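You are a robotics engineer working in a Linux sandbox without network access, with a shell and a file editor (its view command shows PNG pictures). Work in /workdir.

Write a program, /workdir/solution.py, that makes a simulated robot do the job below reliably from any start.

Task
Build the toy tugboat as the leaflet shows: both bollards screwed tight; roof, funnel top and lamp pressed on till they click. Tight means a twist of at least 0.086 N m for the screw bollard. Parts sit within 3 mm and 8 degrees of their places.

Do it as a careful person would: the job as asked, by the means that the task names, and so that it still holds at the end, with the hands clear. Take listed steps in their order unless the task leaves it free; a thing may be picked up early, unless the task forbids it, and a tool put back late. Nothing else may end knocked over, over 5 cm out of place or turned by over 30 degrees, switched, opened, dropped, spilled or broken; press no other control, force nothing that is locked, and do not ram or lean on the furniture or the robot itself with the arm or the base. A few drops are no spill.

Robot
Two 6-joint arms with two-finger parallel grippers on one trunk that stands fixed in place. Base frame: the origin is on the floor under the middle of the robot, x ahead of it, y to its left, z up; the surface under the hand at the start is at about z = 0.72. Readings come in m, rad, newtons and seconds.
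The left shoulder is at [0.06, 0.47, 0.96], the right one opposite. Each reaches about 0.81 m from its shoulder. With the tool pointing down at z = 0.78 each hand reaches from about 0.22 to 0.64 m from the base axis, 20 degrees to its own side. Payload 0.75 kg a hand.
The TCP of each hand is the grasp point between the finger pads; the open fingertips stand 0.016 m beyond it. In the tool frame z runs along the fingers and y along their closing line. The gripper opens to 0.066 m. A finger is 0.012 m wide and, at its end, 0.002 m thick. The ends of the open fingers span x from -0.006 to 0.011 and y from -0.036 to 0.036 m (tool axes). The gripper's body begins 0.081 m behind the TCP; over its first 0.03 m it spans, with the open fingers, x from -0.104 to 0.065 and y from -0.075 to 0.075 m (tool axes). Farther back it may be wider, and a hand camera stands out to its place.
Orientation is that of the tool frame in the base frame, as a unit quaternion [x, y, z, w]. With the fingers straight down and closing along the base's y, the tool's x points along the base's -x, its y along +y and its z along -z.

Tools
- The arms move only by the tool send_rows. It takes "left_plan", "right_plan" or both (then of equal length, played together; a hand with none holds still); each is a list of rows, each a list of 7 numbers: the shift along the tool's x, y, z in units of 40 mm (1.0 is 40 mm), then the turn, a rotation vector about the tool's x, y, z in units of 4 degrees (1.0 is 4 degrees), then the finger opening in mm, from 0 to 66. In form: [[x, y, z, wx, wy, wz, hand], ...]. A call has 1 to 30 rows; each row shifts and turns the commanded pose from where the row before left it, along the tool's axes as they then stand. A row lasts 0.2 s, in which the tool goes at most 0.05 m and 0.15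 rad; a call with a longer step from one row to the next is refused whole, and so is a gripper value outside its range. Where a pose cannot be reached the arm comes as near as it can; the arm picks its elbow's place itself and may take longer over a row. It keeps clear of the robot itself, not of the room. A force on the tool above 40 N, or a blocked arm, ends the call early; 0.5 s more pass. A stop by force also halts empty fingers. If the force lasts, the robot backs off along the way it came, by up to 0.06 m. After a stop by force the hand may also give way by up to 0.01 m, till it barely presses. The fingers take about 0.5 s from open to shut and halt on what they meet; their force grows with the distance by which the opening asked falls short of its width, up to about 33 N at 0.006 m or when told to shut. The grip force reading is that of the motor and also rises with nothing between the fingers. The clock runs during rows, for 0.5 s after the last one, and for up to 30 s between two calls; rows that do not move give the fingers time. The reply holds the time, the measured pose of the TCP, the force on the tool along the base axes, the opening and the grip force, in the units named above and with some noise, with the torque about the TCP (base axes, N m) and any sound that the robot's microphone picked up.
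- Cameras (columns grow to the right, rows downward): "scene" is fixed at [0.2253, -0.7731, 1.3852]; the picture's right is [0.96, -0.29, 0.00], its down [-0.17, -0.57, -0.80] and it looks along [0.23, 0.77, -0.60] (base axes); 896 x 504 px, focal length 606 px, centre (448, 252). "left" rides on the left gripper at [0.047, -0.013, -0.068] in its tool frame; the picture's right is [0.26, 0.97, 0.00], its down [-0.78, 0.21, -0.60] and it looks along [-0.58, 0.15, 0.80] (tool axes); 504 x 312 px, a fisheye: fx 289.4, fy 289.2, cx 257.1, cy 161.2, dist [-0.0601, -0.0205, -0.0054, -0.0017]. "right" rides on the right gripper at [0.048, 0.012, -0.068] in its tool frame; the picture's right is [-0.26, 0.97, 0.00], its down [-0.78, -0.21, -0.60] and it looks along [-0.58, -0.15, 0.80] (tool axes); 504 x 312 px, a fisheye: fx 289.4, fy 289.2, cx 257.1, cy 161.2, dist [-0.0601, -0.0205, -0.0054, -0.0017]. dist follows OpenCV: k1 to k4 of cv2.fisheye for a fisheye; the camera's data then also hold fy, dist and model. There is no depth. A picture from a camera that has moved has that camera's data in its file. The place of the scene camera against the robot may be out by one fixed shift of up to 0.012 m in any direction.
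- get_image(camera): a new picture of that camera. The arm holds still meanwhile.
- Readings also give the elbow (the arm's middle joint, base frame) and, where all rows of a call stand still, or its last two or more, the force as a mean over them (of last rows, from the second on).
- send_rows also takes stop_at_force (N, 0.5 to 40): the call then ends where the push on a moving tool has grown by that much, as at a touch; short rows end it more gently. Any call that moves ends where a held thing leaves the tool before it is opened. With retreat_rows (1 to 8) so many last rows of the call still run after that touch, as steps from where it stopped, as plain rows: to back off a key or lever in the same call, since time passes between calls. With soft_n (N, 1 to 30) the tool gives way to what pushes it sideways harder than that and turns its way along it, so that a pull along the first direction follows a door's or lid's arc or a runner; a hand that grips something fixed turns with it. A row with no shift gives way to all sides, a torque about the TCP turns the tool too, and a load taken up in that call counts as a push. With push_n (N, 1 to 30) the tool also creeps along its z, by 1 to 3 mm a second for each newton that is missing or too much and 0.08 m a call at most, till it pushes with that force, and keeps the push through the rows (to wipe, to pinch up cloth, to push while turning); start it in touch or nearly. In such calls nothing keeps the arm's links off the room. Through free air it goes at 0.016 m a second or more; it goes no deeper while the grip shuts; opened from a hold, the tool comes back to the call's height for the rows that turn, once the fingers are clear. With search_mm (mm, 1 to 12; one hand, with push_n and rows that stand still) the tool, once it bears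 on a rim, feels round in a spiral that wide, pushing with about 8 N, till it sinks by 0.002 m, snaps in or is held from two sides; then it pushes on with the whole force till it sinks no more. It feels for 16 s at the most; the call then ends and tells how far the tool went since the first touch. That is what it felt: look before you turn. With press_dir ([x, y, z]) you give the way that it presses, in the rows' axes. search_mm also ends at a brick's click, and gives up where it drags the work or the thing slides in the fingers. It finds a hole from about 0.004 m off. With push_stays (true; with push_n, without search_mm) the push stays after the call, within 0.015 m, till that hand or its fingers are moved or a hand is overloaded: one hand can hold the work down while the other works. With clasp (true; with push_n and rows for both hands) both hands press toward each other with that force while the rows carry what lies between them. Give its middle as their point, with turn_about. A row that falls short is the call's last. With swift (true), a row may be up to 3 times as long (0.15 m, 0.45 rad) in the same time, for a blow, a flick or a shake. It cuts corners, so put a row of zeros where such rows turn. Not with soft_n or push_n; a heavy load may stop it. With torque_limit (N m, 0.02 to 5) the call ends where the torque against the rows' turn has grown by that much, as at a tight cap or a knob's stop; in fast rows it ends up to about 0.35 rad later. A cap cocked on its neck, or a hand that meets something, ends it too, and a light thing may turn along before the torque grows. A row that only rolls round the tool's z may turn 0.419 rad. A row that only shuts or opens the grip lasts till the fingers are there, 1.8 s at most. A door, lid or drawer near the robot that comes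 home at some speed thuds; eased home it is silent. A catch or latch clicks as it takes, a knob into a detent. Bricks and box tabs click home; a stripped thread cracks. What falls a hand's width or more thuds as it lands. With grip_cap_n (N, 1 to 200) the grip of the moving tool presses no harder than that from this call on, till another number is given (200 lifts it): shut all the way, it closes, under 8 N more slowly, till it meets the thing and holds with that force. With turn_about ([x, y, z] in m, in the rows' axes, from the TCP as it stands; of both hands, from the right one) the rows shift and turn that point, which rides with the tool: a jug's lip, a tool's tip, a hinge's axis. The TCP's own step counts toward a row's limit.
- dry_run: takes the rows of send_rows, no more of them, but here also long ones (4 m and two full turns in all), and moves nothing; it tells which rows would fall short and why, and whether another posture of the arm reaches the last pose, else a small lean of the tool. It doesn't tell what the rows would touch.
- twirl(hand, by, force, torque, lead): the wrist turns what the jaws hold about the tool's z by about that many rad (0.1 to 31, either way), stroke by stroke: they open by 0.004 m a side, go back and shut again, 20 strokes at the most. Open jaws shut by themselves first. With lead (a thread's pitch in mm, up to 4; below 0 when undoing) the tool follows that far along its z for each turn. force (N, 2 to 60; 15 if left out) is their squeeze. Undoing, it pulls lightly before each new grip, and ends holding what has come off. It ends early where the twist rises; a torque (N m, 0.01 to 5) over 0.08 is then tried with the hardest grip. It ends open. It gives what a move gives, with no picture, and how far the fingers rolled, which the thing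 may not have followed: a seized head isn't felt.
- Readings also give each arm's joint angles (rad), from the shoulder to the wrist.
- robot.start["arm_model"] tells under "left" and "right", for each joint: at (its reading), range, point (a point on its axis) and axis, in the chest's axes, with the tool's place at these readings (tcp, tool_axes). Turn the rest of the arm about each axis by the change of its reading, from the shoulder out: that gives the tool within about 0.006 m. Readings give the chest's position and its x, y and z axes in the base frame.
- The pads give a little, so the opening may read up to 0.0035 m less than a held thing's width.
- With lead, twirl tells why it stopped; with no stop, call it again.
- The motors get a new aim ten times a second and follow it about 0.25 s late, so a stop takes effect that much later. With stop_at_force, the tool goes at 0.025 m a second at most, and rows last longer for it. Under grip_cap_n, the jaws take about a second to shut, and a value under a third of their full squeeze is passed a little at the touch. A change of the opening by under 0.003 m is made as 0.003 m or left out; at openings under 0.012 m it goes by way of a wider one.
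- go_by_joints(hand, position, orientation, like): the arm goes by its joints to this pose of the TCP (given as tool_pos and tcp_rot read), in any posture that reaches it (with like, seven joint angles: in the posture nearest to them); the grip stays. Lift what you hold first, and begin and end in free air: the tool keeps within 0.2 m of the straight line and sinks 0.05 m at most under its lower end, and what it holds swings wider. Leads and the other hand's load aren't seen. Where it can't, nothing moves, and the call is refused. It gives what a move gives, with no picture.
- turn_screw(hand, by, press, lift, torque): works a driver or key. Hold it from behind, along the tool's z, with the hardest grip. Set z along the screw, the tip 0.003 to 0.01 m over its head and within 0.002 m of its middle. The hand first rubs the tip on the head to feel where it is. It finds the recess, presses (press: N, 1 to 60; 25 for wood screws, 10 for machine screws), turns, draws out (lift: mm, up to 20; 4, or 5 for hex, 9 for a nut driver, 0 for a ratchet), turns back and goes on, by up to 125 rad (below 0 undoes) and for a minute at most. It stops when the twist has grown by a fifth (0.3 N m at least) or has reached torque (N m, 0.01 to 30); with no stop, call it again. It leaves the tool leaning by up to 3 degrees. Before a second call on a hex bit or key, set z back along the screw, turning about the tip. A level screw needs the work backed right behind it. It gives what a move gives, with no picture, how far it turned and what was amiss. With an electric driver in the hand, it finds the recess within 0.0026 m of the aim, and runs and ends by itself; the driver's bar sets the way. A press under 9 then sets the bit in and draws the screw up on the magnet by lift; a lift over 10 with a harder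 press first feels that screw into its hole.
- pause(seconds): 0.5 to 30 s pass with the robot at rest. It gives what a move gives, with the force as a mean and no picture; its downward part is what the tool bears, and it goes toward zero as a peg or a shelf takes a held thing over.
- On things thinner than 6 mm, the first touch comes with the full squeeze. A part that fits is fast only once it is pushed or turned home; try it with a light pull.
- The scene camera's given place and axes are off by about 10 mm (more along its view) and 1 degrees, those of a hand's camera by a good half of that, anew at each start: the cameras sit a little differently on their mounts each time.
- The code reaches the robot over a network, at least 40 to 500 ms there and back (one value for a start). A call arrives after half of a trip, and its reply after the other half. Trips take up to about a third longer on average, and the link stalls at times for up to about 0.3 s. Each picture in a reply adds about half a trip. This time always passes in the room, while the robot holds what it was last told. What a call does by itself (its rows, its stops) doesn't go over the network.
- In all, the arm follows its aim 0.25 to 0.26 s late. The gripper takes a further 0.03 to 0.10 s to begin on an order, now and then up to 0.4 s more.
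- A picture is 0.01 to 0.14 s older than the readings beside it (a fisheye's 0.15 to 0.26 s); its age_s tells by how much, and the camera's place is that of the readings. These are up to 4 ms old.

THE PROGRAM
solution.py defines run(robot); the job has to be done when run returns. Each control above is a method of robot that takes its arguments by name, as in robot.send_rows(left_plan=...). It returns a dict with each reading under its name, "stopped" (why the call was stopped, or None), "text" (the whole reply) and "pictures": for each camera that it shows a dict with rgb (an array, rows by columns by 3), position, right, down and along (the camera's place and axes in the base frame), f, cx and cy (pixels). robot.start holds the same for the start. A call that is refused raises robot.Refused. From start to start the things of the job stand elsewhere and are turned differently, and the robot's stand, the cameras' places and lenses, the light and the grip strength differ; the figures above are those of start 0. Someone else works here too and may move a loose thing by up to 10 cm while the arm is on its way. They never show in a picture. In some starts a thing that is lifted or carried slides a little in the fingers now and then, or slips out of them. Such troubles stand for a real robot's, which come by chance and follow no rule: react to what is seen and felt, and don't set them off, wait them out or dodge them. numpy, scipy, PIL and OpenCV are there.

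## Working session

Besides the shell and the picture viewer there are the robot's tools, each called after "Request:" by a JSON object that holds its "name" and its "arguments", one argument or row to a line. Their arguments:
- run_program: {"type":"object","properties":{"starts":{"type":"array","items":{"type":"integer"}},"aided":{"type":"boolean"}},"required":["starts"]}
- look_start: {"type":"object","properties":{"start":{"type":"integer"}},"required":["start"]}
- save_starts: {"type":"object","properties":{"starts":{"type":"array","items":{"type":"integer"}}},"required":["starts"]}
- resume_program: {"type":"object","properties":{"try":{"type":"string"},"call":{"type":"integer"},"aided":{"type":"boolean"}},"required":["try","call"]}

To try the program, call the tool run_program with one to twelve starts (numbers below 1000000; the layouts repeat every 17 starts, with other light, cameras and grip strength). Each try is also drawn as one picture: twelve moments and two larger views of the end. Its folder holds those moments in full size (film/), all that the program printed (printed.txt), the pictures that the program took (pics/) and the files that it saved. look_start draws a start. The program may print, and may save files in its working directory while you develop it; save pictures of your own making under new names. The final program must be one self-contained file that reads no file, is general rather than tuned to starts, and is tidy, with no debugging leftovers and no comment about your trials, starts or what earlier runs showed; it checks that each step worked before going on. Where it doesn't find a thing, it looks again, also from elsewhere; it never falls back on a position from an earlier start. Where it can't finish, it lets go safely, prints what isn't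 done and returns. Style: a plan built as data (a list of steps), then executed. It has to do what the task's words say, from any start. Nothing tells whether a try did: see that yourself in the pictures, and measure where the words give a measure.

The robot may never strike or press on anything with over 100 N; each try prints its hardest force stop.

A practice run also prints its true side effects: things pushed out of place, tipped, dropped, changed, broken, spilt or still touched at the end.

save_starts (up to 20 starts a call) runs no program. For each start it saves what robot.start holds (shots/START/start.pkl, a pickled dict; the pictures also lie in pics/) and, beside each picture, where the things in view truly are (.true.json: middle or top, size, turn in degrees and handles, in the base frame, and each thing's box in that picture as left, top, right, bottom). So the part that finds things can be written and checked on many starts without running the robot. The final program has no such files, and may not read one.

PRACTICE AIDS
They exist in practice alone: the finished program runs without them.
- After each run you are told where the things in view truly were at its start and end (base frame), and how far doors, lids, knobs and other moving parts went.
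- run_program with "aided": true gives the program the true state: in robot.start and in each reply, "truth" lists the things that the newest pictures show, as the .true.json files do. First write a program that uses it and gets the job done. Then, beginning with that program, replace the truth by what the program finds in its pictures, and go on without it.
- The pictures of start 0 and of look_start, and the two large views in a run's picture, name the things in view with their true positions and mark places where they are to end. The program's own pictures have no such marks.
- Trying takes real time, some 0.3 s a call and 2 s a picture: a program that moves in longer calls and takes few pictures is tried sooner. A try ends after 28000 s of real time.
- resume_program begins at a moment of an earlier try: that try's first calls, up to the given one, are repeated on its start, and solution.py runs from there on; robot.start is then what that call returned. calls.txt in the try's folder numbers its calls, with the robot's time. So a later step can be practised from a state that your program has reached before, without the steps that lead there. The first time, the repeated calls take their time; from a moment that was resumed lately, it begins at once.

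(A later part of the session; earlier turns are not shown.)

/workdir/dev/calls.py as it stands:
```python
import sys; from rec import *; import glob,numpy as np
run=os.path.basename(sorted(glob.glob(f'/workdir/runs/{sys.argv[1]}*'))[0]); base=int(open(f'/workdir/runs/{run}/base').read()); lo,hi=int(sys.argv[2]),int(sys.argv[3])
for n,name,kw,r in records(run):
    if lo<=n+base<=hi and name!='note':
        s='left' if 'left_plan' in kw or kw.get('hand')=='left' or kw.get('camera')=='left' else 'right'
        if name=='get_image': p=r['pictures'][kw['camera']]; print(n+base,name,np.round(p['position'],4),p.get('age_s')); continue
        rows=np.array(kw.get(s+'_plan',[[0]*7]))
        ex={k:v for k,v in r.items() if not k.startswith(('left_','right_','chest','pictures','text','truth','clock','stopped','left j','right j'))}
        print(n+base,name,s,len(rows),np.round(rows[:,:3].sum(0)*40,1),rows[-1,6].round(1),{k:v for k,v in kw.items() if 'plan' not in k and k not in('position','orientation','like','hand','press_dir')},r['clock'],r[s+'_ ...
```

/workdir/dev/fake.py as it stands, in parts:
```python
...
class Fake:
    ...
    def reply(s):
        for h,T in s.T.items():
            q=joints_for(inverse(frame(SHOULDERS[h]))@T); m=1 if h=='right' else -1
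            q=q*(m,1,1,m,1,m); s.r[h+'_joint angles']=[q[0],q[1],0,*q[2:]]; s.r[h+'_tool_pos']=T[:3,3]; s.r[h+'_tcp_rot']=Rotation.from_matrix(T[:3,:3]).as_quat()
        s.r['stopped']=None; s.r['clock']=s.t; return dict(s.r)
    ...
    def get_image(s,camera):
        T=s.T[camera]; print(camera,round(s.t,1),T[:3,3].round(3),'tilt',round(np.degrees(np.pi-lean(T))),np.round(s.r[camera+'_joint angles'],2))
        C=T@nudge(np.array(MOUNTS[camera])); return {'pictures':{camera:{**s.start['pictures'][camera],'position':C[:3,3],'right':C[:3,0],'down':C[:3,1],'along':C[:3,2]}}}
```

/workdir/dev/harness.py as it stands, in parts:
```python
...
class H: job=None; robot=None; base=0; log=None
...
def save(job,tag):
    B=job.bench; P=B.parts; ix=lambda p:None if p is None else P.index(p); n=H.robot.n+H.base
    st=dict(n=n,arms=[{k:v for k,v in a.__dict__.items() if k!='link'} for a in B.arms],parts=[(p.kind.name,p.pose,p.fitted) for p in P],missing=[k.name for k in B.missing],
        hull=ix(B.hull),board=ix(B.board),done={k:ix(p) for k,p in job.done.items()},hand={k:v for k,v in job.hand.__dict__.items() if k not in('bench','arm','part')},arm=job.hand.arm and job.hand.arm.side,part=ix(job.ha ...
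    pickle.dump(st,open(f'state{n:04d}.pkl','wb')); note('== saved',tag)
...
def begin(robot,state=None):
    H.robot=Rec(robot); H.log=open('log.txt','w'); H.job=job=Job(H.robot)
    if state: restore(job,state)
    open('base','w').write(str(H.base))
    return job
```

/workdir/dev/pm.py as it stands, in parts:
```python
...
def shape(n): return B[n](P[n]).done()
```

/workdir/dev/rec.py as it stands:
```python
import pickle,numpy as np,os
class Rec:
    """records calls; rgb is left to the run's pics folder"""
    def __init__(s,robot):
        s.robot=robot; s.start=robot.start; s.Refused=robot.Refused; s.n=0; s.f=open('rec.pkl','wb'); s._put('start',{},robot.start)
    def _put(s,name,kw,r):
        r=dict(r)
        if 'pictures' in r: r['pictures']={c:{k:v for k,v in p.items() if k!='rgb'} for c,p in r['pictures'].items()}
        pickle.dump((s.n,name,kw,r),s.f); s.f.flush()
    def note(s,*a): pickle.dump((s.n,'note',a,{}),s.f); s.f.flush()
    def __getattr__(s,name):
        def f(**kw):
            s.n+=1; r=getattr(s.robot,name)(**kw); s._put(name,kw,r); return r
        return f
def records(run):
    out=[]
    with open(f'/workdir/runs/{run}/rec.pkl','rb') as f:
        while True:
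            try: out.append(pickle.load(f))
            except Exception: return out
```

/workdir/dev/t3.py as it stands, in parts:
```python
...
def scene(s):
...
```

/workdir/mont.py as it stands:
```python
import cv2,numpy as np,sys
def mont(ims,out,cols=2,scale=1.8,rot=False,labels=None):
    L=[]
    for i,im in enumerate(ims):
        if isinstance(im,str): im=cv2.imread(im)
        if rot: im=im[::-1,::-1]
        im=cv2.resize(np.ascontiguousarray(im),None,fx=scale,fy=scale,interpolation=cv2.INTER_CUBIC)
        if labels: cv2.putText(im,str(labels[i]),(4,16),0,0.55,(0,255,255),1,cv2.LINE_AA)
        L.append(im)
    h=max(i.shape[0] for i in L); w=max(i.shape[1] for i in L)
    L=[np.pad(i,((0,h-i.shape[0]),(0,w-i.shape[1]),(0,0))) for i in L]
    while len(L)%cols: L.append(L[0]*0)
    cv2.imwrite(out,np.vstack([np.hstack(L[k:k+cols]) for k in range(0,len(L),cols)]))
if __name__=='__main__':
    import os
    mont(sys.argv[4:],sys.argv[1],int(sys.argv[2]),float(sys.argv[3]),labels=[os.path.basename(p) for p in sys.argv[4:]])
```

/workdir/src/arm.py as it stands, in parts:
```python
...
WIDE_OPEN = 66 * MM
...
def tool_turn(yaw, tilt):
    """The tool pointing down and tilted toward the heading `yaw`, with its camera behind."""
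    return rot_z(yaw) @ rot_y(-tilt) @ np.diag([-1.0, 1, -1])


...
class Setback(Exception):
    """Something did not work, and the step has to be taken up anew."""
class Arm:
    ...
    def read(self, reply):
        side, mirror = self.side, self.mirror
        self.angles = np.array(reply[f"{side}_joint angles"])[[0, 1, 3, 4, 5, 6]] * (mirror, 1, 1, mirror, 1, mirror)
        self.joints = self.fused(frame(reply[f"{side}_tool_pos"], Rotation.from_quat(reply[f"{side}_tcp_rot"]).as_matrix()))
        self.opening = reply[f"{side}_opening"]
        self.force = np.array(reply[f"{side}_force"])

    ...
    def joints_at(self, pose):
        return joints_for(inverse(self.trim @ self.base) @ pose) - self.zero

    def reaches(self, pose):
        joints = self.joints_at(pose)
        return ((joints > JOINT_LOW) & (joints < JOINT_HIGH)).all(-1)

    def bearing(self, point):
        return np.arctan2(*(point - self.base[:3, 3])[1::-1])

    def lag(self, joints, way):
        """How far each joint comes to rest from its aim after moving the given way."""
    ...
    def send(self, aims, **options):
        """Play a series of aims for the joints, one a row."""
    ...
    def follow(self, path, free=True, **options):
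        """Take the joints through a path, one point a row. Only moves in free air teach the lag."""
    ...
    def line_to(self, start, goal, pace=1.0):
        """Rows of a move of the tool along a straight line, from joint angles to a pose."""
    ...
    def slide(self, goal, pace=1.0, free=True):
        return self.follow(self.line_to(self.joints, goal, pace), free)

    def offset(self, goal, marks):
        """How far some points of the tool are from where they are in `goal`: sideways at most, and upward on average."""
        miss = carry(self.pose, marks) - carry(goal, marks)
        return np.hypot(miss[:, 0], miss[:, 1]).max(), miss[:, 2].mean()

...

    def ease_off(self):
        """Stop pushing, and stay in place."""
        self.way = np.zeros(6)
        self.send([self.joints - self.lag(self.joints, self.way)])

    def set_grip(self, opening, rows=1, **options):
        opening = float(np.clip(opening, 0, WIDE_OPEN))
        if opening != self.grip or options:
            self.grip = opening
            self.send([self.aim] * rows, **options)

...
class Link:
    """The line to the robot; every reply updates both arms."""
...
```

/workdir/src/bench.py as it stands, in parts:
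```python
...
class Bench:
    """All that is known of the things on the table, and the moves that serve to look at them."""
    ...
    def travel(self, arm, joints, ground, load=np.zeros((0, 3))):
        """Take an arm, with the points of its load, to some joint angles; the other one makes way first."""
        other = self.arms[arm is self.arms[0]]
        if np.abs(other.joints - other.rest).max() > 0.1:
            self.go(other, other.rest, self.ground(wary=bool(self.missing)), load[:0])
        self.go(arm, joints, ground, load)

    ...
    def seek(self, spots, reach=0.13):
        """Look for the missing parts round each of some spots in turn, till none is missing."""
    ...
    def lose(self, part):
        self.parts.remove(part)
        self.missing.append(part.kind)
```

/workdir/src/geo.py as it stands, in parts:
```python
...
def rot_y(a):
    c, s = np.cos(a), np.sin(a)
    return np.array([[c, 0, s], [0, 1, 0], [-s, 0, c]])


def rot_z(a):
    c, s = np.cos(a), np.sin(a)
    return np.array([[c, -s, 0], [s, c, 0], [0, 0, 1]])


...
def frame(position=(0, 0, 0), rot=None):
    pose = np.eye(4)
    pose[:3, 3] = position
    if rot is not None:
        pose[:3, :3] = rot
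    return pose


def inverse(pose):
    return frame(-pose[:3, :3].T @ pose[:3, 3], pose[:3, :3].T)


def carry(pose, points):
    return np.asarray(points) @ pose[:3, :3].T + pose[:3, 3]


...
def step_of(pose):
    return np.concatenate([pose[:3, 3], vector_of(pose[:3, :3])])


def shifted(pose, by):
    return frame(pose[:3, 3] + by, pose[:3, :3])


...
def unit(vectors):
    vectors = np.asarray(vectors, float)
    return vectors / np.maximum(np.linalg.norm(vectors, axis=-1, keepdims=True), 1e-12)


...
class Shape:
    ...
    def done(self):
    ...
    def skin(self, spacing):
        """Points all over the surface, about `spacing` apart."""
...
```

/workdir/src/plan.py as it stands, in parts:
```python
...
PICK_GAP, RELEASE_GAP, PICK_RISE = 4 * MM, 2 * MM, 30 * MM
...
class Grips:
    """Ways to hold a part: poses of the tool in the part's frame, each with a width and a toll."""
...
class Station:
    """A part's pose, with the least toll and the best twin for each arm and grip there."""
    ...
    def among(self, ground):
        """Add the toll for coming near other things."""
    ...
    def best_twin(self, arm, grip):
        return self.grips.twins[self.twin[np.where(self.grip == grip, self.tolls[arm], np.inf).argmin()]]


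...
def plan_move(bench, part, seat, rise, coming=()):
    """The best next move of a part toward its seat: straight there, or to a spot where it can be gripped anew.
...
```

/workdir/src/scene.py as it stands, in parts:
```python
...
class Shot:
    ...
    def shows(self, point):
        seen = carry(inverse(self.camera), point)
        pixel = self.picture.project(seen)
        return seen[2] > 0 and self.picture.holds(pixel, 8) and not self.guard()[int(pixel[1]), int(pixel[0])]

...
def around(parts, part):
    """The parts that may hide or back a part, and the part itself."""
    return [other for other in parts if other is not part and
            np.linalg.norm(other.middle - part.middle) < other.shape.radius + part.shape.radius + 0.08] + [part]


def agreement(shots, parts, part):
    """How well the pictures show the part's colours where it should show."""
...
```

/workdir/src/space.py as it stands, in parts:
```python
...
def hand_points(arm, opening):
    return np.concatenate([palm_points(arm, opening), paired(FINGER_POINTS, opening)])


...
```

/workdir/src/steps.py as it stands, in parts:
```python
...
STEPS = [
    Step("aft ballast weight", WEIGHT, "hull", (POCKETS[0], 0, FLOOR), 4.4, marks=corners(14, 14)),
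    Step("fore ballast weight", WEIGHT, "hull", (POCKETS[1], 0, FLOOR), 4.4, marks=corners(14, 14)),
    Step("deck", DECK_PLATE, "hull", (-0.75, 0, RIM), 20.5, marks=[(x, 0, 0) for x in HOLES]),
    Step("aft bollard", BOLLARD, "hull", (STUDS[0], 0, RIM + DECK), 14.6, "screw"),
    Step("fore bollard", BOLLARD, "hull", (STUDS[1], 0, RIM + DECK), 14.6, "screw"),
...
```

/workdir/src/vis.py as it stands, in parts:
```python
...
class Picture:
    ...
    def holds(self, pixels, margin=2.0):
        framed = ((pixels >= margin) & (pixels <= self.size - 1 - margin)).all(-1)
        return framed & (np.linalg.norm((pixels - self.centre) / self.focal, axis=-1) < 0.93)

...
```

```bash
cd /workdir; python3 - <<'E'
s=open('src/arm.py').read()
s=s.replace('''    def set_grip(self, opening''','''    def ease_off(self):
        """Stop pushing, and stay in place."""
        self.way = np.zeros(6)
        self.send([self.joints - self.lag(self.joints, self.way)])

    def set_grip(self, opening''')
open('src/arm.py','w').write(s)
E
cat > src/work.py <<'E'
from steps import *
# ---------------------------------------------------------------- picking and placing

STANDING = np.array([3 * MM, 0.4 * MM, 0.2 * MM, 0.012, 0.006, 0.012])
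STEADY = np.array([0.3 * MM, 0.3 * MM, 0.4 * MM, 0.012, 0.008, 0.012])
SLIPPING = np.array([1 * MM, 0.3 * MM, 3 * MM, 0.012, 0.06, 0.012])
SEATED = np.array([1.5 * MM] * 3 + [0.03, 0.03, 0.05])
PLAY = FLAT * (0.015, 0.015, 1, 1, 1, 0.01)
NOTHING = np.zeros((0, 3))


def note(*a): pass  #DEV


class Hand:
    """The arm at work, with the part that it holds."""

    def __init__(self, bench):
        self.bench, self.arm, self.part = bench, None, None
        self.hold, self.width, self.share, self.owed = np.eye(4), 0.0, 0.0, 0.0

    @property
    def load(self):
        return carry(self.hold, self.part.shape.skin(5 * MM)) if self.part else NOTHING

    def find_in_hand(self, shot, spread, starts):
        """The best fit of the held part from some starts, each a shift across the fingers, a shift down and a pitch."""
        tool, part = self.arm.pose, self.part
        pad = frame(carry(tool, PAD), tool_turn(np.arctan2(-tool[0, 1], tool[1, 1]), 0))
        company, found = around(self.bench.parts, part), []
        for across, down, pitch in starts:
            part.pose = pad @ frame((across * MM, 0, down * MM), rot_y(pitch)) @ inverse(pad) @ tool @ self.hold
            share = fit([shot], company, [part], spread, (8, 5, 3, 2) if len(starts) > 1 else (3, 2), pad, True)[0]
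            moved = step_of(inverse(pad) @ part.pose @ inverse(tool @ self.hold) @ pad)
            found.append((share - 0.01 * np.linalg.norm(moved / (MM, MM, MM, 0.05, 0.05, 0.05)), inverse(tool) @ part.pose))
            found[-1] += (moved,)  #DEV
        note('    in hand', len(starts), *max(found, key=lambda trial: trial[0])[::2])  #DEV
        return max(found, key=lambda trial: trial[0])[:2]

    def look(self, *doubtful, spread=DRIFT):
        """Take a picture; a part in the hand is found anew in it."""
        arm, part = self.arm, self.part
        if not part:
            return self.bench.look(arm, *doubtful, spread=spread)
        part.pose = arm.pose @ self.hold
        shot = self.bench.look(arm, part, *doubtful, spread=spread)
        if not self.share:
            self.share, self.hold = self.find_in_hand(shot, STANDING, [(across, 0, 0) for across in (0, -2.5, 2.5)])
        else:
            share, hold = self.find_in_hand(shot, STEADY, [(0, 0, 0)])
            if share < max(self.share - 0.12, 0.4):
                starts = [(0, 0, 0), (0, 4, 0), (0, -4, 0), (3, 0, 0), (-3, 0, 0), (0, 0, 0.15), (0, 0, -0.15)]
                share, hold = max((share + 0.05, hold), self.find_in_hand(shot, SLIPPING, starts), key=lambda trial: trial[0])
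            self.hold = hold
        part.pose = arm.pose @ self.hold
        note('  look', shot.quality, 'trim', step_of(inverse(arm.pose) @ arm.trim @ arm.pose), shot)  #DEV
        return shot

    def clearance(self, goal, ground, least):
        """How far above a pose the hand and its load are clear of everything, as far as the arm reaches."""
        heights = np.arange(least, 0.12, 0.005)
        poses = np.array([shifted(goal, UP * height) for height in heights])
        count = max(int(np.cumprod(self.arm.reaches(poses)).sum()), 1)
        room = ground.room(poses[:count], np.concatenate([hand_points(self.arm, self.arm.grip), self.load]))
        return heights[room.argmax()]

    def vantage(self, goal, ground, height):
        """A pose above the goal, drawn back so that the camera sees where the fingers are going."""
        points = np.concatenate([hand_points(self.arm, self.arm.grip), self.load])
        above, tilt = shifted(goal, UP * height), np.arctan2(-goal[2, 0], -goal[2, 2])
        backward = unit(-goal[:3, 2] * (1, 1, 0)) * min(height * np.tan(max(tilt - 0.25, 0)), 0.04)
        for share in (1, 0.5):
            poses = np.array([shifted(above, backward * share * k) for k in (0, 0.5, 1)])
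            room = ground.room(poses, points)
            if self.arm.reaches(poses).all() and room.min() == room[0]:
                return poses[-1]
        return above

    def come_down(self, goal, start, end):
        """Go over the goal at one height and straight down to another."""
        arm, high = self.arm, shifted(goal, UP * start)
        across = arm.line_to(arm.joints, high)
        if not arm.follow(np.concatenate([across, arm.line_to(across[-1], shifted(goal, UP * end))])):
            raise Setback(f"the {arm.side} arm was stopped")
        self.owed = 0.0

    def steer(self, goal, marks, drop=0.0, **options):
        """Steer the arm, and keep count of how far it has fallen short on its way down: that is how hard it pushes."""
        before = self.arm.offset(goal, marks)[1]
        if not self.arm.steer(goal, marks, drop, **options):
            raise Setback(f"the {self.arm.side} arm was stopped")
        self.owed = max(self.owed + drop - before + self.arm.offset(goal, marks)[1], 0)
        note('    steer', drop / MM, (carry(self.arm.pose, marks) - carry(goal, marks)).mean(0) / MM, self.arm.offset(goal, marks)[0] / MM, 'owed', self.owed / MM, 'F', self.arm.force)  #DEV

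    def centre(self, goal, marks, within, times=3):
        for _ in range(times):
            if self.arm.offset(goal, marks)[0] > within:
                self.steer(goal, marks)

    def lower(self, goal, marks, height, give=5 * MM, stride=10 * MM):
        """Go down till the marks are at a height over their places, or till the arm is held up by `give`."""
        for _ in range(30):
            gap = self.arm.offset(goal, marks)[1] - height
            if gap < 0.7 * MM or self.owed > give:
                break
            self.steer(goal, marks, np.clip(min(gap, give + MM) - self.owed if self.owed > 2 * MM else gap - self.owed, 1.2 * MM, stride))
        return self.arm.offset(goal, marks)[1] - height < 0.7 * MM

    def rise(self, ground, least=25 * MM):
        """Go straight up till all is clear, and back to where the place just left shows."""
        arm, start = self.arm, self.arm.pose
        height = self.clearance(start, ground, least)
        upward = arm.line_to(arm.joints, shifted(start, UP * height), 0.6)
        arm.follow(np.concatenate([upward, arm.line_to(upward[-1], self.vantage(start, ground, height))]), free=False)

    def take(self, move):
        bench, arm, part = self.bench, move.arm, move.part
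        self.arm, self.width, ground = arm, move.width, bench.ground()
        arm.grip = min(move.width + 2 * PICK_GAP, WIDE_OPEN)
        goal = part.pose @ move.tool
        height = self.clearance(goal, ground, PICK_RISE)
        bench.travel(arm, arm.joints_at(self.vantage(goal, ground, height)), ground)
        shot, before = self.look(part), part.pose
        share, count = fit([shot], around(bench.parts, part), [part], NEARBY * (0.5, 0.5, 1, 1, 1, 0.3), (12, 8, 5, 3, 2))
        note('  look', shot.quality, 'trim', step_of(inverse(arm.pose) @ arm.trim @ arm.pose), 'part', (share, count), step_of(inverse(before) @ part.pose), shot)  #DEV
        if share + 0.5 * agreement([shot], around(bench.parts, part), part) < SURE - 0.1:
            bench.lose(part)
            raise Setback(f"the {part.kind.name} is not where it was")
        goal, marks = part.pose @ move.tool, PAD + np.array([(0, -0.5, 0), (0, 0.5, 0)]) * move.width
        above = carry(part.pose, part.shape.vertices)[:, 2].max() - carry(goal, PAD)[2] + 8 * MM
        self.come_down(goal, height, min(above, height - 10 * MM))
        self.centre(goal, marks, 1.5 * MM)
        self.lower(goal, marks, 1 * MM)
        self.centre(goal, marks, 1.2 * MM, 1)
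        if arm.offset(goal, marks)[1] > 3 * MM:
            self.rise(ground)
            raise Setback(f"the fingers did not get down beside the {part.kind.name}")
        arm.set_grip(0, grip_cap_n=200)
        note('  gripped', arm.opening / MM, move.width / MM, np.array(arm.offset(goal, marks)) / MM)  #DEV
        if not -5 * MM < arm.opening - move.width < 2 * MM:
            arm.set_grip(move.width + 2 * PICK_GAP)
            self.rise(ground)
            raise Setback(f"the fingers did not close on the {part.kind.name}")
        seen = carry(inverse(arm.pose) @ goal, PAD)
        self.part, self.hold, self.share = part, frame((seen[0], 0, seen[2])) @ frame(-PAD) @ inverse(move.tool), 0.0
        self.look(spread=DRIFT / 2)
        self.rise(bench.ground(part), PICK_RISE)

    def bring(self, place, depth, marks, host=None):
        """Hold the part just over its place; gives the tool's pose there, and the marks in the tool's frame."""
        bench, arm, part, ground = self.bench, self.arm, self.part, self.bench.ground(self.part)
        grips = Grips(part.kind, [(inverse(self.hold), self.width, 0)])
        twin = Station([arm], grips, place(), depth + 0.015, RELEASE_GAP).among(ground).best_twin(0, 0)
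        goal = place() @ twin @ inverse(self.hold)
        height = self.clearance(goal, ground, depth + 0.025)
        bench.travel(arm, arm.joints_at(self.vantage(goal, ground, height)), ground, self.load)
        self.look()
        self.come_down(place() @ twin @ inverse(self.hold), height, depth + 9 * MM)
        shot = self.look(spread=DRIFT / 2)
        if host:
            before = host.pose  #DEV
            fit([shot], bench.parts, [host], PLAY, (3, 2))
            note('  host', step_of(inverse(before) @ host.pose))  #DEV
        self.twin = twin
        return place() @ twin @ inverse(self.hold), carry(self.hold, marks)

    def insert(self, goal, marks, depth, end=0.0):
        """Lower the part into its seat, feeling round for the way in wherever it is held up."""
        self.centre(goal, marks, 0.8 * MM)
        self.lower(goal, marks, depth + 2 * MM)
        self.centre(goal, marks, 0.6 * MM, 2)
        for count in range(10):
            self.lower(goal, marks, depth - 4 * MM, 3 * MM, 2.5 * MM)
            self.lower(goal, marks, end - 3 * MM, 3 * MM, 5 * MM)
            if self.arm.offset(goal, marks)[1] < end + min(2.3 * MM, depth / 2):
                return True
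            aside = rot_z(2.4 * count) @ (0.6 * MM * np.sqrt(count), 0, 0)
            self.steer(shifted(goal, aside), marks, max(4.5 * MM - self.owed, 0), shake=3.2 * MM)
        return False

    def let_go(self):
        arm, part = self.arm, self.part
        part.pose, self.part = arm.pose @ self.hold, None
        arm.ease_off()
        arm.set_grip(self.width + 2 * RELEASE_GAP + MM)
        note('  opened', arm.opening / MM, arm.grip / MM, (arm.pose @ self.hold - part.pose)[:3, 3] / MM)  #DEV
        self.rise(self.bench.ground())

    def set_down(self, pose):
        part = self.part
        goal, marks = self.bring(lambda: pose, 0.0, np.zeros((1, 3)))
        self.lower(goal, marks, -3 * MM, 2 * MM, 4 * MM)
        self.let_go()
        part.pose = pose @ self.twin
        shot = self.look(part)
        q = \
        fit([shot], around(self.bench.parts, part), [part], NEARBY, (8, 5, 3, 2))
        note('  set down', q, step_of(inverse(pose @ self.twin) @ part.pose), shot)  #DEV


class Job:
    def __init__(self, robot):
        self.link = Link(robot)
        self.bench = Bench(self.link)
        self.hand, self.done = Hand(self.bench), {}

    def seat(self, step):
        return self.done[step.host].pose @ step.offset

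    def fetch(self, step):
        bench, hand = self.bench, self.hand
        for _ in range(3):
            moves = [plan_move(bench, part, self.seat(step), step.depth + 0.015)
                     for part in bench.parts if part.kind is step.kind and not part.fitted]
            move = min(moves, key=lambda move: move.toll)
            if not np.isfinite(move.toll):
                raise Setback("no grip")
            note(step.name, move.arm.side, 'tilt', np.degrees(np.arctan2(-(move.part.pose @ move.tool)[2, 0], -(move.part.pose @ move.tool)[2, 2])), 'toll', move.toll, 'relay' * (move.relay is not None))  #DEV
            hand.take(move)
            if move.relay is None:
                return
            hand.set_down(move.relay)

    def fit(self, step):
        bench, hand = self.bench, self.hand
        self.fetch(step)
        part = hand.part
        goal, marks = hand.bring(lambda: self.seat(step), step.depth, step.marks, self.done[step.host])
        entered = hand.insert(goal, marks, step.depth)
        height = hand.arm.offset(goal, marks)[1]
        hand.let_go()
        part.pose = seat = self.seat(step) @ hand.twin
        shot = hand.look(part)
        q = fit([shot], bench.parts, [part], SEATED, (8, 5, 3, 2))
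        note('  seated', entered, height / MM, q, step_of(inverse(seat) @ part.pose), shot)  #DEV
        part.pose, part.fitted, self.done[step.name] = self.seat(step), True, part
E
cat > solution.py <<'E'
import sys; sys.path[:0]=['/workdir/src','/workdir/dev']
from harness import *
def run(robot):
    job=begin(robot,'/workdir/runs/012_start2/state0056.pkl'); B=job.bench; h=job.hand; job.done['hull']=B.hull
    for step in STEPS[:3]:
        job.fit(step); save(job,step.name)
    step=STEPS[3]
    for _ in range(3):
        try: job.fetch(step); break
        except Setback as e:
            note('setback',str(e)); B.seek([carry(h.arm.pose,PAD)*(1,1,0)+UP*BOARD_TOP]); note('missing',len(B.missing))
    goal,marks=h.bring(lambda: job.seat(step),step.depth,step.marks,job.done[step.host])
    h.centre(goal,marks,0.8*MM); h.lower(goal,marks,step.depth+2*MM); h.centre(goal,marks,0.6*MM,2); h.lower(goal,marks,-3*MM,4*MM,2.5*MM)
    h.look(); save(job,'bollard on')
E
```

```text
(no output)
```

Request:
{"name": "resume_program", "arguments": {
  "try": "012_start2",
  "call": 56,
  "aided": true
}}

```text
start 2: the program ran to its end; ended at 277 s after 108 calls; force stops 0; side effects: tg bollard is still touched; picture: runs/016_start2/film.png
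truly, at the start (base frame, m): ballast weight middle [0.56, 0.228, 0.738], turned -50.0 degrees; ballast weight middle [0.505, 0.298, 0.738], turned 143.0 degrees; toy tug deck middle [0.305, 0.085, 0.737], turned -89.0 degrees; toy tug cabin middle [0.534, -0.188, 0.771], turned -126.0 degrees; wheelhouse middle [0.564, -0.022, 0.746], turned -97.0 degrees; red funnel ring middle [0.464, -0.098, 0.735], turned 79.0 degrees; white funnel ring middle [0.377, -0.206, 0.735], turned -84.0 degrees; red funnel ring middle [0.297, -0.239, 0.735], turned -114.0 degrees; toy mast middle [0.275, -0.142, 0.761], turned -83.0 degrees; pennant middle [0.232, -0.257, 0.737], turned 94.0 degrees; life ring middle [0.512, 0.426, 0.733], turned 161.0 degrees; toy barrel middle [0.427, 0.288, 0.742], turned -32.0 degrees; life ring middle [0.261, 0.328, 0.733], turned -161.0 degrees; toy barrel middle [0.443, 0.333, 0.742], turned 110.0 degrees; paddle wheel middle [0.342, 0.297, 0.751], turned 179.0 degrees; screw bollard middle [0.335, 0.426, 0.738], turned 132.0 degrees
truly, at the end (base frame, m): toy tug deck middle [0.461, 0.071, 0.781], turned -90.0 degrees; toy tug cabin middle [0.534, -0.188, 0.771], turned -126.0 degrees; red funnel ring middle [0.464, -0.098, 0.735], turned 79.0 degrees; white funnel ring middle [0.377, -0.206, 0.735], turned -85.0 degrees; red funnel ring middle [0.297, -0.239, 0.735], turned -114.0 degrees; toy mast middle [0.275, -0.142, 0.761], turned -83.0 degrees; pennant middle [0.232, -0.257, 0.737], turned 94.0 degrees; life ring middle [0.512, 0.426, 0.733], turned 161.0 degrees; toy barrel middle [0.427, 0.288, 0.742], turned -32.0 degrees; life ring middle [0.261, 0.328, 0.733], turned -161.0 degrees; toy barrel middle [0.443, 0.333, 0.742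], turned 110.0 degrees; paddle wheel middle [0.342, 0.297, 0.751], turned 179.0 degrees; screw bollard middle [0.461, 0.181, 0.795], turned 109.0 degrees; screw bollard middle [0.326, 0.362, 0.738], turned -93.0 degrees; wheelhouse roof middle [0.435, -0.21, 0.739], turned -89.0 degrees; funnel top middle [0.235, -0.18, 0.736], turned 91.0 degrees
```

```bash
cd /workdir; cut -c1-200 runs/016_start2/log.txt; cat runs/016_start2/printed.txt | tail -5
```

```text
  56 aft ballast weight left tilt 0.00 toll 0.43 
  58   look 0.74/597 trim [0.9 -0.7 -0.7 0.1 0.1 -0.1] part 0.81/176 [0.3 -0.0 0.0 -0.0 -0.0 -0.2] o0058
  60     steer 0.00 [-0.8 0.9 15.1] 1.25 owed 0.00 F [-1.5 0.0 0.4]
  61     steer 10.00 [-0.7 -0.1 5.2] 0.71 owed 0.13 F [-1.1 -0.9 1.0]
  62     steer 4.06 [0.7 0.1 2.3] 0.74 owed 1.35 F [-1.6 -0.4 0.2]
  63     steer 1.20 [0.8 0.1 -0.7] 0.78 owed 0.00 F [-0.2 0.4 0.9]
  64   gripped 27.30 27.70 [0.7 -0.7]
  65     in hand 3 0.68 [1.5 0.1 -0.0 0.0 -0.2 -0.1]
  65   look 0.71/197 trim [0.2 -0.8 -0.1 -0.1 0.0 0.1] o0065
  68     in hand 1 0.64 [0.1 -0.1 -0.6 -0.1 -0.9 -0.0]
  68   look 0.81/1499 trim [-0.0 -0.2 -0.8 0.0 -0.1 0.1] o0068
  70     in hand 1 0.64 [0.0 -0.0 -0.1 -0.0 -0.2 -0.1]
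  70   look 0.78/1371 trim [0.3 -0.2 -0.7 0.1 -0.1 0.2] o0070
  70   host [-0.0 0.0 0.0 0.0 0.0 0.0]
  71     steer 0.00 [-0.8 2.1 8.7] 2.28 owed 0.00 F [-0.1 -0.3 -0.6]
  72     steer 0.00 [-0.2 0.0 8.4] 0.25 owed 0.00 F [-0.8 0.8 -1.3]
  73     steer 1.98 [0.5 0.7 6.3] 0.90 owed 0.00 F [-0.9 1.6 -0.2]
  74     steer 0.00 [-0.6 -0.1 5.4] 0.65 owed 0.00 F [-0.8 0.8 0.5]
  75     steer 0.00 [-0.2 0.7 4.6] 0.79 owed 0.00 F [-2.0 1.9 0.6]
  76     steer 2.50 [0.2 0.2 2.1] 0.27 owed 0.00 F [-0.4 0.4 -0.1]
  77     steer 1.66 [0.7 -0.5 1.0] 0.88 owed 0.63 F [0.3 0.7 0.3]
  78     steer 3.40 [1.1 0.1 0.3] 1.08 owed 3.34 F [-0.5 0.4 3.4]
  80   opened 32.40 32.70 [-0.3 0.3 0.3]
  82   seated True 0.34 0.88/155 [-0.4 -0.5 0.3 0.2 -0.2 0.1] o0082
  82 == saved aft ballast weight
  82 fore ballast weight left tilt 5.00 toll 0.47 
  84   look 0.64/447 trim [-0.5 -0.7 -0.4 0.3 -0.0 0.1] part 0.78/180 [0.0 -0.0 -0.0 0.0 0.0 -0.0] o0084
  86     steer 0.00 [-1.8 0.0 9.6] 1.79 owed 0.00 F [0.0 0.0 0.6]
  87     steer 0.00 [-0.3 1.4 9.5] 1.42 owed 0.00 F [0.2 0.3 0.8]
  88     steer 8.45 [1.4 -0.6 1.0] 1.55 owed 0.02 F [-1.5 0.8 0.5]
  89     steer 0.00 [-1.6 0.6 0.4] 1.74 owed 0.00 F [-2.5 1.5 0.1]
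  90   gripped 27.30 27.70 [1.4 0.2]
  91     in hand 3 0.83 [-0.6 0.1 -0.1 0.2 -0.4 0.3]
  91   look 0.57/306 trim [-0.5 -0.7 0.4 0.3 0.0 0.1] o0091
  94     in hand 1 0.78 [0.1 0.0 -0.2 0.1 -0.5 -0.0]
  94   look 0.72/1538 trim [0.0 0.1 -0.7 0.1 -0.0 0.2] o0094
  96     in hand 1 0.66 [-0.1 -0.0 0.1 -0.0 -0.2 -0.0]
  96     in hand 7 0.67 [-0.2 -0.0 0.2 -0.0 -0.4 -0.1]
  96   look 0.68/1164 trim [-0.2 -0.3 -0.3 0.2 0.0 0.2] o0096
  96   host [-0.1 -0.0 0.0 0.0 -0.0 -0.0]
  97     steer 0.00 [1.1 -0.2 6.8] 1.14 owed 0.00 F [-1.8 0.6 0.2]
  98     steer 0.00 [0.6 0.1 5.7] 0.65 owed 0.00 F [0.7 -1.8 -1.4]
  99     steer 0.00 [-1.6 1.1 4.7] 1.95 owed 0.00 F [-3.2 2.3 -0.3]
 100     steer 0.00 [-0.0 1.2 4.0] 1.25 owed 0.00 F [-3.2 2.4 -1.2]
 101     steer 2.50 [1.5 -0.6 2.4] 1.62 owed 0.83 F [0.0 0.0 -0.7]
 102     steer 1.20 [0.2 0.1 2.2] 0.29 owed 1.85 F [-2.4 3.5 -0.9]
 103     steer 1.20 [0.9 -1.0 1.9] 1.35 owed 2.82 F [0.2 0.0 -0.5]
 104     steer 1.20 [0.3 0.6 -0.0] 0.75 owed 2.06 F [-0.8 1.1 1.6]
 105     steer 1.20 [0.7 -0.9 -0.5] 1.22 owed 2.80 F [0.7 -0.7 2.9]
 106     steer 1.20 [0.3 -0.7 -0.6] 0.78 owed 3.91 F [1.3 -1.5 2.2]
 108   opened 32.40 32.70 [1.2 -1.4 -0.7]
 110   seated True -0.56 0.86/158 [-0.7 0.1 0.2 -0.1 0.1 0.1] o0110
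 110 == saved fore ballast weight
 110 deck left tilt 0.00 toll 0.25 
 112   look 0.79/519 trim [-0.1 -0.2 -0.3 0.1 0.1 0.1] part 0.91/841 [-0.4 -0.1 0.0 0.0 0.0 -0.1] o0112
 114     steer 10.00 [0.2 1.9 0.9] 1.89 owed 0.00 F [0.3 1.1 -0.4]
 115     steer 0.00 [0.6 -0.3 0.5] 0.70 owed 0.00 F [-0.1 0.6 0.5]
 116   gripped 46.00 46.20 [0.8 0.6]
 117     in hand 3 0.82 [0.5 -0.0 -0.3 0.1 0.2 0.2]
 117   look 0.28/99 trim [-0.0 -0.3 -0.2 0.2 0.1 0.1] o0117
 120     in hand 1 0.73 [0.0 -0.0 -0.1 -0.0 -0.0 0.0]
 120   look 0.92/252 trim [0.3 -0.7 -0.5 0.2 0.1 0.0] o0120
 122     in hand 1 0.77 [-0.0 -0.0 0.0 0.0 -0.0 -0.0]
 122   look 0.90/261 trim [0.1 -0.5 -0.8 0.1 0.0 0.0] o0122
 122   host [0.0 0.0 0.0 0.0 0.0 0.0]
 123     steer 0.00 [-1.3 2.2 24.9] 2.59 owed 0.00 F [-1.9 1.6 -1.6]
 124     steer 0.00 [1.6 0.4 24.4] 1.77 owed 0.00 F [0.9 -0.1 -0.7]
 125     steer 0.00 [-0.1 0.8 24.3] 0.86 owed 0.00 F [-1.9 1.5 -0.2]
 126     steer 1.80 [-0.7 -1.2 23.4] 1.54 owed 0.93 F [-1.3 0.6 -0.4]
 127     steer 1.20 [-1.0 1.9 21.5] 2.33 owed 0.15 F [-3.9 3.5 -1.1]
 128     steer 0.00 [0.9 -0.9 21.1] 1.39 owed 0.00 F [-2.2 0.9 0.2]
 129     steer 0.00 [1.0 -0.3 19.6] 1.12 owed 0.00 F [0.3 -0.1 1.4]
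 130     steer 2.50 [-0.8 1.1 18.6] 1.44 owed 1.46 F [-2.4 3.0 -0.9]
 131     steer 1.20 [0.9 -0.6 16.9] 1.05 owed 0.99 F [-0.8 -0.4 -0.9]
 132     steer 5.00 [-0.1 0.4 11.4] 0.55 owed 0.45 F [-1.6 1.3 -0.6]
 133     steer 5.00 [-0.6 0.3 7.4] 0.83 owed 1.43 F [-1.9 2.5 -0.4]
 134     steer 5.00 [-0.0 0.4 2.4] 0.48 owed 1.42 F [-3.1 2.9 0.3]
 135     steer 3.95 [0.9 -1.0 1.5] 1.41 owed 4.45 F [-4.5 4.7 3.8]
 137   opened 51.10 51.20 [2.2 -1.8 -0.2]
 139   seated True 1.45 0.83/873 [0.6 1.0 0.8 0.1 -0.2 0.1] o0139
 139 == saved deck
 139 aft bollard left tilt -10.00 toll 0.53 
 141   look 0.87/441 trim [0.9 0.1 0.4 0.2 -0.1 0.2] part 0.83/134 [-0.1 -0.3 -0.0 -0.0 -0.0 -0.3] o0141
 143     steer 0.00 [-2.1 0.5 12.6] 2.24 owed 0.00 F [-0.8 -0.3 1.0]
 144     steer 0.00 [0.3 0.0 12.3] 0.31 owed 0.00 F [-0.8 0.4 1.0]
 145     steer 10.00 [1.7 -1.0 3.0] 2.00 owed 0.70 F [-1.0 0.2 0.4]
 146     steer 1.33 [-1.0 0.2 1.0] 1.05 owed 0.00 F [-0.7 -0.4 1.1]
 147   gripped 24.20 25.10 [1.1 1.0]
 148     in hand 3 0.68 [-0.1 0.1 -0.1 -0.1 -0.1 0.0]
 148   look 0.89/262 trim [0.8 0.1 0.5 0.2 -0.1 0.2] o0148
 151     in hand 1 0.62 [0.1 -0.0 -0.1 0.1 -0.1 -0.0]
 151   look 0.65/993 trim [1.7 1.4 1.1 0.1 -0.2 0.4] o0151
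 153     in hand 1 0.62 [0.0 -0.0 -0.1 0.2 -0.1 0.0]
 153   look 0.69/1063 trim [1.7 1.1 0.4 0.1 -0.4 0.5] o0153
 153   host [-0.7 -0.2 -0.0 -0.0 -0.0 0.0]
 154     steer 0.00 [-2.3 2.1 20.3] 3.13 owed 0.00 F [-2.8 1.9 0.2]
 155     steer 0.00 [-0.1 -0.1 18.2] 0.16 owed 0.00 F [-1.5 0.6 -0.7]
 156     steer 1.56 [1.5 -1.1 18.1] 1.87 owed 1.50 F [0.1 0.3 -0.4]
 157     steer 1.20 [-0.9 0.6 16.8] 1.10 owed 1.42 F [-3.2 2.0 0.8]
 158     steer 0.00 [-0.1 -0.2 16.6] 0.20 owed 1.19 F [-1.8 0.4 0.3]
 159     steer 2.50 [0.1 -0.5 15.2] 0.51 owed 2.27 F [-1.9 0.3 0.2]
 160     steer 2.50 [0.3 0.1 12.1] 0.28 owed 1.71 F [0.3 0.9 0.7]
 161     steer 2.50 [0.6 -0.0 9.0] 0.57 owed 1.11 F [-1.3 0.5 0.7]
 162     steer 2.50 [0.4 0.3 7.5] 0.54 owed 2.14 F [-1.4 2.8 3.1]
 163     steer 2.50 [0.6 0.3 7.5] 0.63 owed 4.64 F [-2.0 1.5 5.3]
 164     in hand 1 0.58 [0.1 -0.0 -0.1 0.1 -0.1 0.0]
 164   look 0.76/1012 trim [2.6 1.0 0.8 0.1 -0.7 0.4] o0164
 164 == saved bollard on
```

```bash
cd /workdir; cat > solution.py <<'E'
import sys; sys.path[:0]=['/workdir/src','/workdir/dev']
from harness import *
def truth(name,near):
    r=H.robot.get_image(camera='scene'); T=[t for t in r['truth'] if name in t['name']] if isinstance(r['truth'],list) else r['truth']
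    T=min(T,key=lambda t:np.linalg.norm(np.array(t['middle'])-near)); return {k:v for k,v in T.items() if k in('middle','turn','turn_deg','turned')} or T
def run(robot):
    job=begin(robot,'/workdir/runs/016_start2/state0164.pkl'); B=job.bench; h=job.hand; a=h.arm; part=h.part
    h.let_go(); axis=job.seat(STEPS[3])[:3,3]; marks=np.array([[0,0,PAD[2]]])
    yaw=a.bearing(axis)
    def tool(th,z): return frame(axis+UP*z,tool_turn(yaw+th,0))@frame(-marks[0])
    z=19*MM; a.grip=34*MM
    a.slide(tool(1.5,z+0.03)); h.come_down(tool(1.5,z),0.03,0.012); h.centre(tool(1.5,z),marks,0.6*MM); h.lower(tool(1.5,z),marks,0); h.centre(tool(1.5,z),marks,0.6*MM)
    r=H.robot.get_image(camera='scene'); note(str([t for t in r['truth'] if 'bollard' in str(t)][0]))
    E6=np.eye(6)[5]
    sgn=np.sign(a.joints_at(tool(1.4,z))[5]-a.joints_at(tool(1.5,z))[5])
    for k,cap in enumerate((8,8,8,8,8,8,8,5,8,12,16,22,200)):
        a.set_grip(0,grip_cap_n=cap); out=[]
        for seg in range(4):
            a.send([a.aim+E6*sgn*0.125*i for i in range(1,7)]); r=job.link.reply
            out.append(f"{r['left_ft_torque'][2]:.2f}/{(a.joints-a.aim)[5]*1e3:.0f}"+''.join(f' {k}:{v}' for k,v in r.items() if 'sound' in k or 'hear' in k)+(r['stopped'] or ''))
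        g=job.link.reply['left_grip_force']; op=a.opening; zz=a.offset(tool(0,0),marks)[1]; F=a.force
        a.set_grip(34*MM); a.send([a.aim-E6*sgn*0.125*i for i in range(1,25)])
        note(k,'cap',cap,g,op/MM,out,'z',zz/MM,F,str(truth('bollard',axis)))
        if k<5: h.lower(tool(1.5,z-(k+1)*1.2*MM),marks,0)
    h.rise(B.ground())
E
```

```text
(no output)
```

Request:
{"name": "resume_program", "arguments": {
  "try": "016_start2",
  "call": 164,
  "aided": true
}}

```text
start 2: the program crashed; ended at 321 s after 22 calls; force stops 0; side effects: none; picture: runs/017_start2/film.png
truly, at the start (base frame, m): ballast weight middle [0.56, 0.228, 0.738], turned -50.0 degrees; ballast weight middle [0.505, 0.298, 0.738], turned 143.0 degrees; toy tug deck middle [0.305, 0.085, 0.737], turned -89.0 degrees; toy tug cabin middle [0.534, -0.188, 0.771], turned -126.0 degrees; wheelhouse middle [0.564, -0.022, 0.746], turned -97.0 degrees; red funnel ring middle [0.464, -0.098, 0.735], turned 79.0 degrees; white funnel ring middle [0.377, -0.206, 0.735], turned -84.0 degrees; red funnel ring middle [0.297, -0.239, 0.735], turned -114.0 degrees; toy mast middle [0.275, -0.142, 0.761], turned -83.0 degrees; pennant middle [0.232, -0.257, 0.737], turned 94.0 degrees; life ring middle [0.512, 0.426, 0.733], turned 161.0 degrees; toy barrel middle [0.427, 0.288, 0.742], turned -32.0 degrees; life ring middle [0.261, 0.328, 0.733], turned -161.0 degrees; toy barrel middle [0.443, 0.333, 0.742], turned 110.0 degrees; paddle wheel middle [0.342, 0.297, 0.751], turned 179.0 degrees; screw bollard middle [0.335, 0.426, 0.738], turned 132.0 degrees
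truly, at the end (base frame, m): toy tug deck middle [0.461, 0.071, 0.781], turned -89.0 degrees; toy tug cabin middle [0.534, -0.188, 0.771], turned -126.0 degrees; red funnel ring middle [0.464, -0.098, 0.735], turned 79.0 degrees; white funnel ring middle [0.377, -0.206, 0.735], turned -85.0 degrees; red funnel ring middle [0.297, -0.239, 0.735], turned -114.0 degrees; toy mast middle [0.275, -0.142, 0.761], turned -83.0 degrees; pennant middle [0.232, -0.257, 0.737], turned 94.0 degrees; life ring middle [0.512, 0.426, 0.733], turned 161.0 degrees; toy barrel middle [0.427, 0.288, 0.742], turned -32.0 degrees; life ring middle [0.261, 0.328, 0.733], turned -161.0 degrees; toy barrel middle [0.443, 0.333, 0.742], turned 110.0 degrees; paddle wheel middle [0.342, 0.297, 0.751], turned 179.0 degrees; screw bollard middle [0.459, 0.181, 0.794], turned -63.0 degrees; screw bollard middle [0.326, 0.362, 0.738], turned -93.0 degrees; wheelhouse roof middle [0.435, -0.21, 0.739], turned -89.0 degrees; funnel top middle [0.235, -0.18, 0.736], turned 91.0 degrees
Traceback (most recent call last):
  File "solution.py", line 23, in run
    note(k,'cap',cap,g,op/MM,out,'z',zz/MM,F,str(truth('bollard',axis)))
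                                                 ~~~~~^^^^^^^^^^^^^^^^
  File "solution.py", line 5, in truth
    T=min(T,key=lambda t:np.linalg.norm(np.array(t['middle'])-near)); return {k:v for k,v in T.items() if k in('middle','turn','turn_deg','turned')} or T
  File "solution.py", line 5, in <lambda>
    T=min(T,key=lambda t:np.linalg.norm(np.array(t['middle'])-near)); return {k:v for k,v in T.items() if k in('middle','turn','turn_deg','turned')} or T
                                                 ~^^^^^^^^^^
KeyError: 'middle'
```

```bash
cd /workdir; grep -v steer runs/017_start2/log.txt | cut -c1-330; cat runs/017_start2/printed.txt | tail -5
```

```text
 166   opened 30.00 30.10 [0.3 -0.5 -0.5]
 178 {'name': 'screw bollard', 'centre': [0.46, 0.181, 0.795], 'size': [0.026, 0.026, 0.02], 'yaw': 109.0, 'tilt': 0, 'foot_top_z': [0.785, 0.805]}
    T=min(T,key=lambda t:np.linalg.norm(np.array(t['middle'])-near)); return {k:v for k,v in T.items() if k in('middle','turn','turn_deg','turned')} or T
  File "solution.py", line 5, in <lambda>
    T=min(T,key=lambda t:np.linalg.norm(np.array(t['middle'])-near)); return {k:v for k,v in T.items() if k in('middle','turn','turn_deg','turned')} or T
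                                                 ~^^^^^^^^^^
KeyError: 'middle'
```

```bash
cd /workdir; sed -i "s/t\['middle'\]/t['centre']/; s/('middle','turn','turn_deg','turned')/('centre','yaw','tilt')/" solution.py; sed -i "s/    r=H.robot.get_image(camera='scene'); note(str.*//" solution.py
```

```text
(no output)
```

Request:
{"name": "resume_program", "arguments": {
  "try": "016_start2",
  "call": 164,
  "aided": true
}}

```text
start 2: the program ran to its end; ended at 506 s after 119 calls; force stops 0; side effects: none; picture: runs/018_start2/film.png
truly, at the start (base frame, m): ballast weight middle [0.56, 0.228, 0.738], turned -50.0 degrees; ballast weight middle [0.505, 0.298, 0.738], turned 143.0 degrees; toy tug deck middle [0.305, 0.085, 0.737], turned -89.0 degrees; toy tug cabin middle [0.534, -0.188, 0.771], turned -126.0 degrees; wheelhouse middle [0.564, -0.022, 0.746], turned -97.0 degrees; red funnel ring middle [0.464, -0.098, 0.735], turned 79.0 degrees; white funnel ring middle [0.377, -0.206, 0.735], turned -84.0 degrees; red funnel ring middle [0.297, -0.239, 0.735], turned -114.0 degrees; toy mast middle [0.275, -0.142, 0.761], turned -83.0 degrees; pennant middle [0.232, -0.257, 0.737], turned 94.0 degrees; life ring middle [0.512, 0.426, 0.733], turned 161.0 degrees; toy barrel middle [0.427, 0.288, 0.742], turned -32.0 degrees; life ring middle [0.261, 0.328, 0.733], turned -161.0 degrees; toy barrel middle [0.443, 0.333, 0.742], turned 110.0 degrees; paddle wheel middle [0.342, 0.297, 0.751], turned 179.0 degrees; screw bollard middle [0.335, 0.426, 0.738], turned 132.0 degrees
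truly, at the end (base frame, m): toy tug deck middle [0.461, 0.071, 0.781], turned -90.0 degrees; toy tug cabin middle [0.534, -0.188, 0.771], turned -126.0 degrees; red funnel ring middle [0.464, -0.098, 0.735], turned 79.0 degrees; white funnel ring middle [0.377, -0.206, 0.735], turned -85.0 degrees; red funnel ring middle [0.297, -0.239, 0.735], turned -114.0 degrees; toy mast middle [0.275, -0.142, 0.761], turned -83.0 degrees; pennant middle [0.232, -0.257, 0.737], turned 94.0 degrees; life ring middle [0.512, 0.426, 0.733], turned 161.0 degrees; toy barrel middle [0.427, 0.288, 0.742], turned -32.0 degrees; life ring middle [0.261, 0.328, 0.733], turned -161.0 degrees; toy barrel middle [0.443, 0.333, 0.742], turned 110.0 degrees; paddle wheel middle [0.342, 0.297, 0.751], turned 179.0 degrees; screw bollard middle [0.459, 0.181, 0.788], turned 90.0 degrees; screw bollard middle [0.326, 0.362, 0.738], turned -93.0 degrees; wheelhouse roof middle [0.435, -0.21, 0.739], turned -89.0 degrees; funnel top middle [0.235, -0.18, 0.736], turned 91.0 degrees
```

```bash
cd /workdir; grep -v steer runs/018_start2/log.txt | cut -c1-330; cat runs/018_start2/printed.txt | tail -5
```

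```text
 166   opened 30.00 30.10 [0.3 -0.5 -0.6]
 183 0 cap 8 8.60 25.00 ['0.04/-8', '0.03/-6', '0.03/-10', '0.02/-10'] z 17.30 [-0.4 1.1 2.0] {'centre': [0.461, 0.181, 0.794], 'yaw': -63.0, 'tilt': 0}
 191 1 cap 8 5.60 24.60 ['0.03/-8', '0.05/-7', '0.01/-8', '0.04/-10'] z 16.20 [0.2 0.7 0.9] {'centre': [0.461, 0.181, 0.794], 'yaw': 135.0, 'tilt': 0}
 199 2 cap 8 7.90 25.00 ['0.06/-10', '0.02/-9', '0.06/-10', '0.05/-10'] z 16.10 [-0.9 0.7 -1.0] {'centre': [0.462, 0.181, 0.793], 'yaw': -38.0, 'tilt': 0}
 207 3 cap 8 7.80 25.00 ['0.04/-11', '0.02/-7', '0.03/-9', '0.05/-8'] z 15.30 [0.0 1.2 -0.5] {'centre': [0.461, 0.181, 0.793], 'yaw': 152.0, 'tilt': 0}
 218 4 cap 8 7.70 24.60 ['0.08/-13', '-0.03/-6', '0.01/-8', '0.05/-20'] z 14.01 [-1.2 -0.6 0.6] {'centre': [0.46, 0.181, 0.792], 'yaw': -18.0, 'tilt': 0}
 226 5 cap 8 7.60 25.00 ['0.08/-12', '0.07/-11', '0.02/-5', '0.02/-7'] z 12.92 [-1.4 1.8 0.5] {'centre': [0.46, 0.181, 0.792], 'yaw': 170.0, 'tilt': 0}
 234 6 cap 8 7.60 25.00 ['0.02/-8', '0.07/-5', '0.05/-8', '0.03/-6'] z 12.42 [0.4 0.3 0.6] {'centre': [0.46, 0.181, 0.791], 'yaw': -1.0, 'tilt': 0}
 242 7 cap 5 6.40 24.60 ['0.02/-6', '0.05/-11', '0.06/-8', '0.04/-10'] z 11.91 [0.0 1.7 0.8] {'centre': [0.46, 0.181, 0.791], 'yaw': -169.0, 'tilt': 0}
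 250 8 cap 8 7.90 24.60 ['0.02/-6', '0.07/-7', '0.04/-8', '0.03/-8'] z 11.12 [-1.4 0.7 -0.1] {'centre': [0.459, 0.181, 0.79], 'yaw': 19.0, 'tilt': 0}
 258 9 cap 12 9.70 25.00 ['0.05/-6', '0.02/-8', '0.03/-11', '0.05/-5'] z 10.90 [0.0 0.4 0.4] {'centre': [0.459, 0.181, 0.789], 'yaw': -152.0, 'tilt': 0}
 266 10 cap 16 14.30 24.60 ['0.06/-5', '0.05/-11', '0.04/-12', '0.03/-8'] z 10.61 [-2.0 0.8 -0.3] {'centre': [0.459, 0.181, 0.789], 'yaw': 40.0, 'tilt': 0}
 274 11 cap 22 18.90 24.20 ['0.04/-6', '0.01/-4', '0.06/-9', '0.05/-12'] z 10.21 [-0.3 1.0 0.3] {'centre': [0.459, 0.181, 0.788], 'yaw': -133.0, 'tilt': 0}
 282 12 cap 200 33.30 24.20 ['0.04/-5', '0.01/-5', '0.23/-20', '0.10/-16'] z 10.24 [-0.4 0.6 0.4] {'centre': [0.459, 0.181, 0.788], 'yaw': 90.0, 'tilt': 0}
```

```bash
cd /workdir/dev; python3 calls.py 018 275 282; cd ..; python3 - <<'E'
import cv2,glob
from mont import mont
f=sorted(glob.glob('runs/018_start2/pics/*scene.png'))[-1]; im=cv2.imread(f); mont([im[100:330,380:780]],'v/a.png',1,3)
E
```

```text
275 send_rows left 1 [0. 0. 0.] 0.0 {'grip_cap_n': 200} 490.2 [0.4575, 0.1772, 0.8025] 0.0246 [-0.3, -0.1, 0.0] [0.06, 0.03, -0.03] None 
276 send_rows left 6 [0. 0. 0.] 0.0 {} 492.0 [0.4574, 0.1776, 0.8026] 0.0246 [0.3, 0.5, 1.1] [0.0, -0.09, 0.04] None 
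277 send_rows left 6 [0. 0. 0.] 0.0 {} 493.7 [0.4576, 0.178, 0.8024] 0.0246 [-0.6, -0.5, 0.9] [0.12, -0.19, 0.01] None 
278 send_rows left 6 [0. 0. 0.] 0.0 {} 495.5 [0.4576, 0.1782, 0.8023] 0.0246 [-0.1, 0.4, -0.6] [0.04, -0.2, 0.23] None 
279 send_rows left 6 [0. 0. 0.] 0.0 {} 497.3 [0.4599, 0.1801, 0.8023] 0.0242 [-0.4, 0.6, 0.4] [0.04, -0.15, 0.1] None 
280 send_rows left 1 [0. 0. 0.] 34.0 {} 498.1 [0.4599, 0.1801, 0.8024] 0.0343 [0.0, 0.1, -0.7] [0.02, -0.03, 0.03] None 
281 send_rows left 24 [0. 0. 0.] 34.0 {} 503.5 [0.4585, 0.178, 0.8032] 0.0343 [0.0, 0.2, 1.3] [-0.02, -0.01, -0.05] None 
282 get_image [ 0.0162 -0.8155  1.6564] 0.083
```

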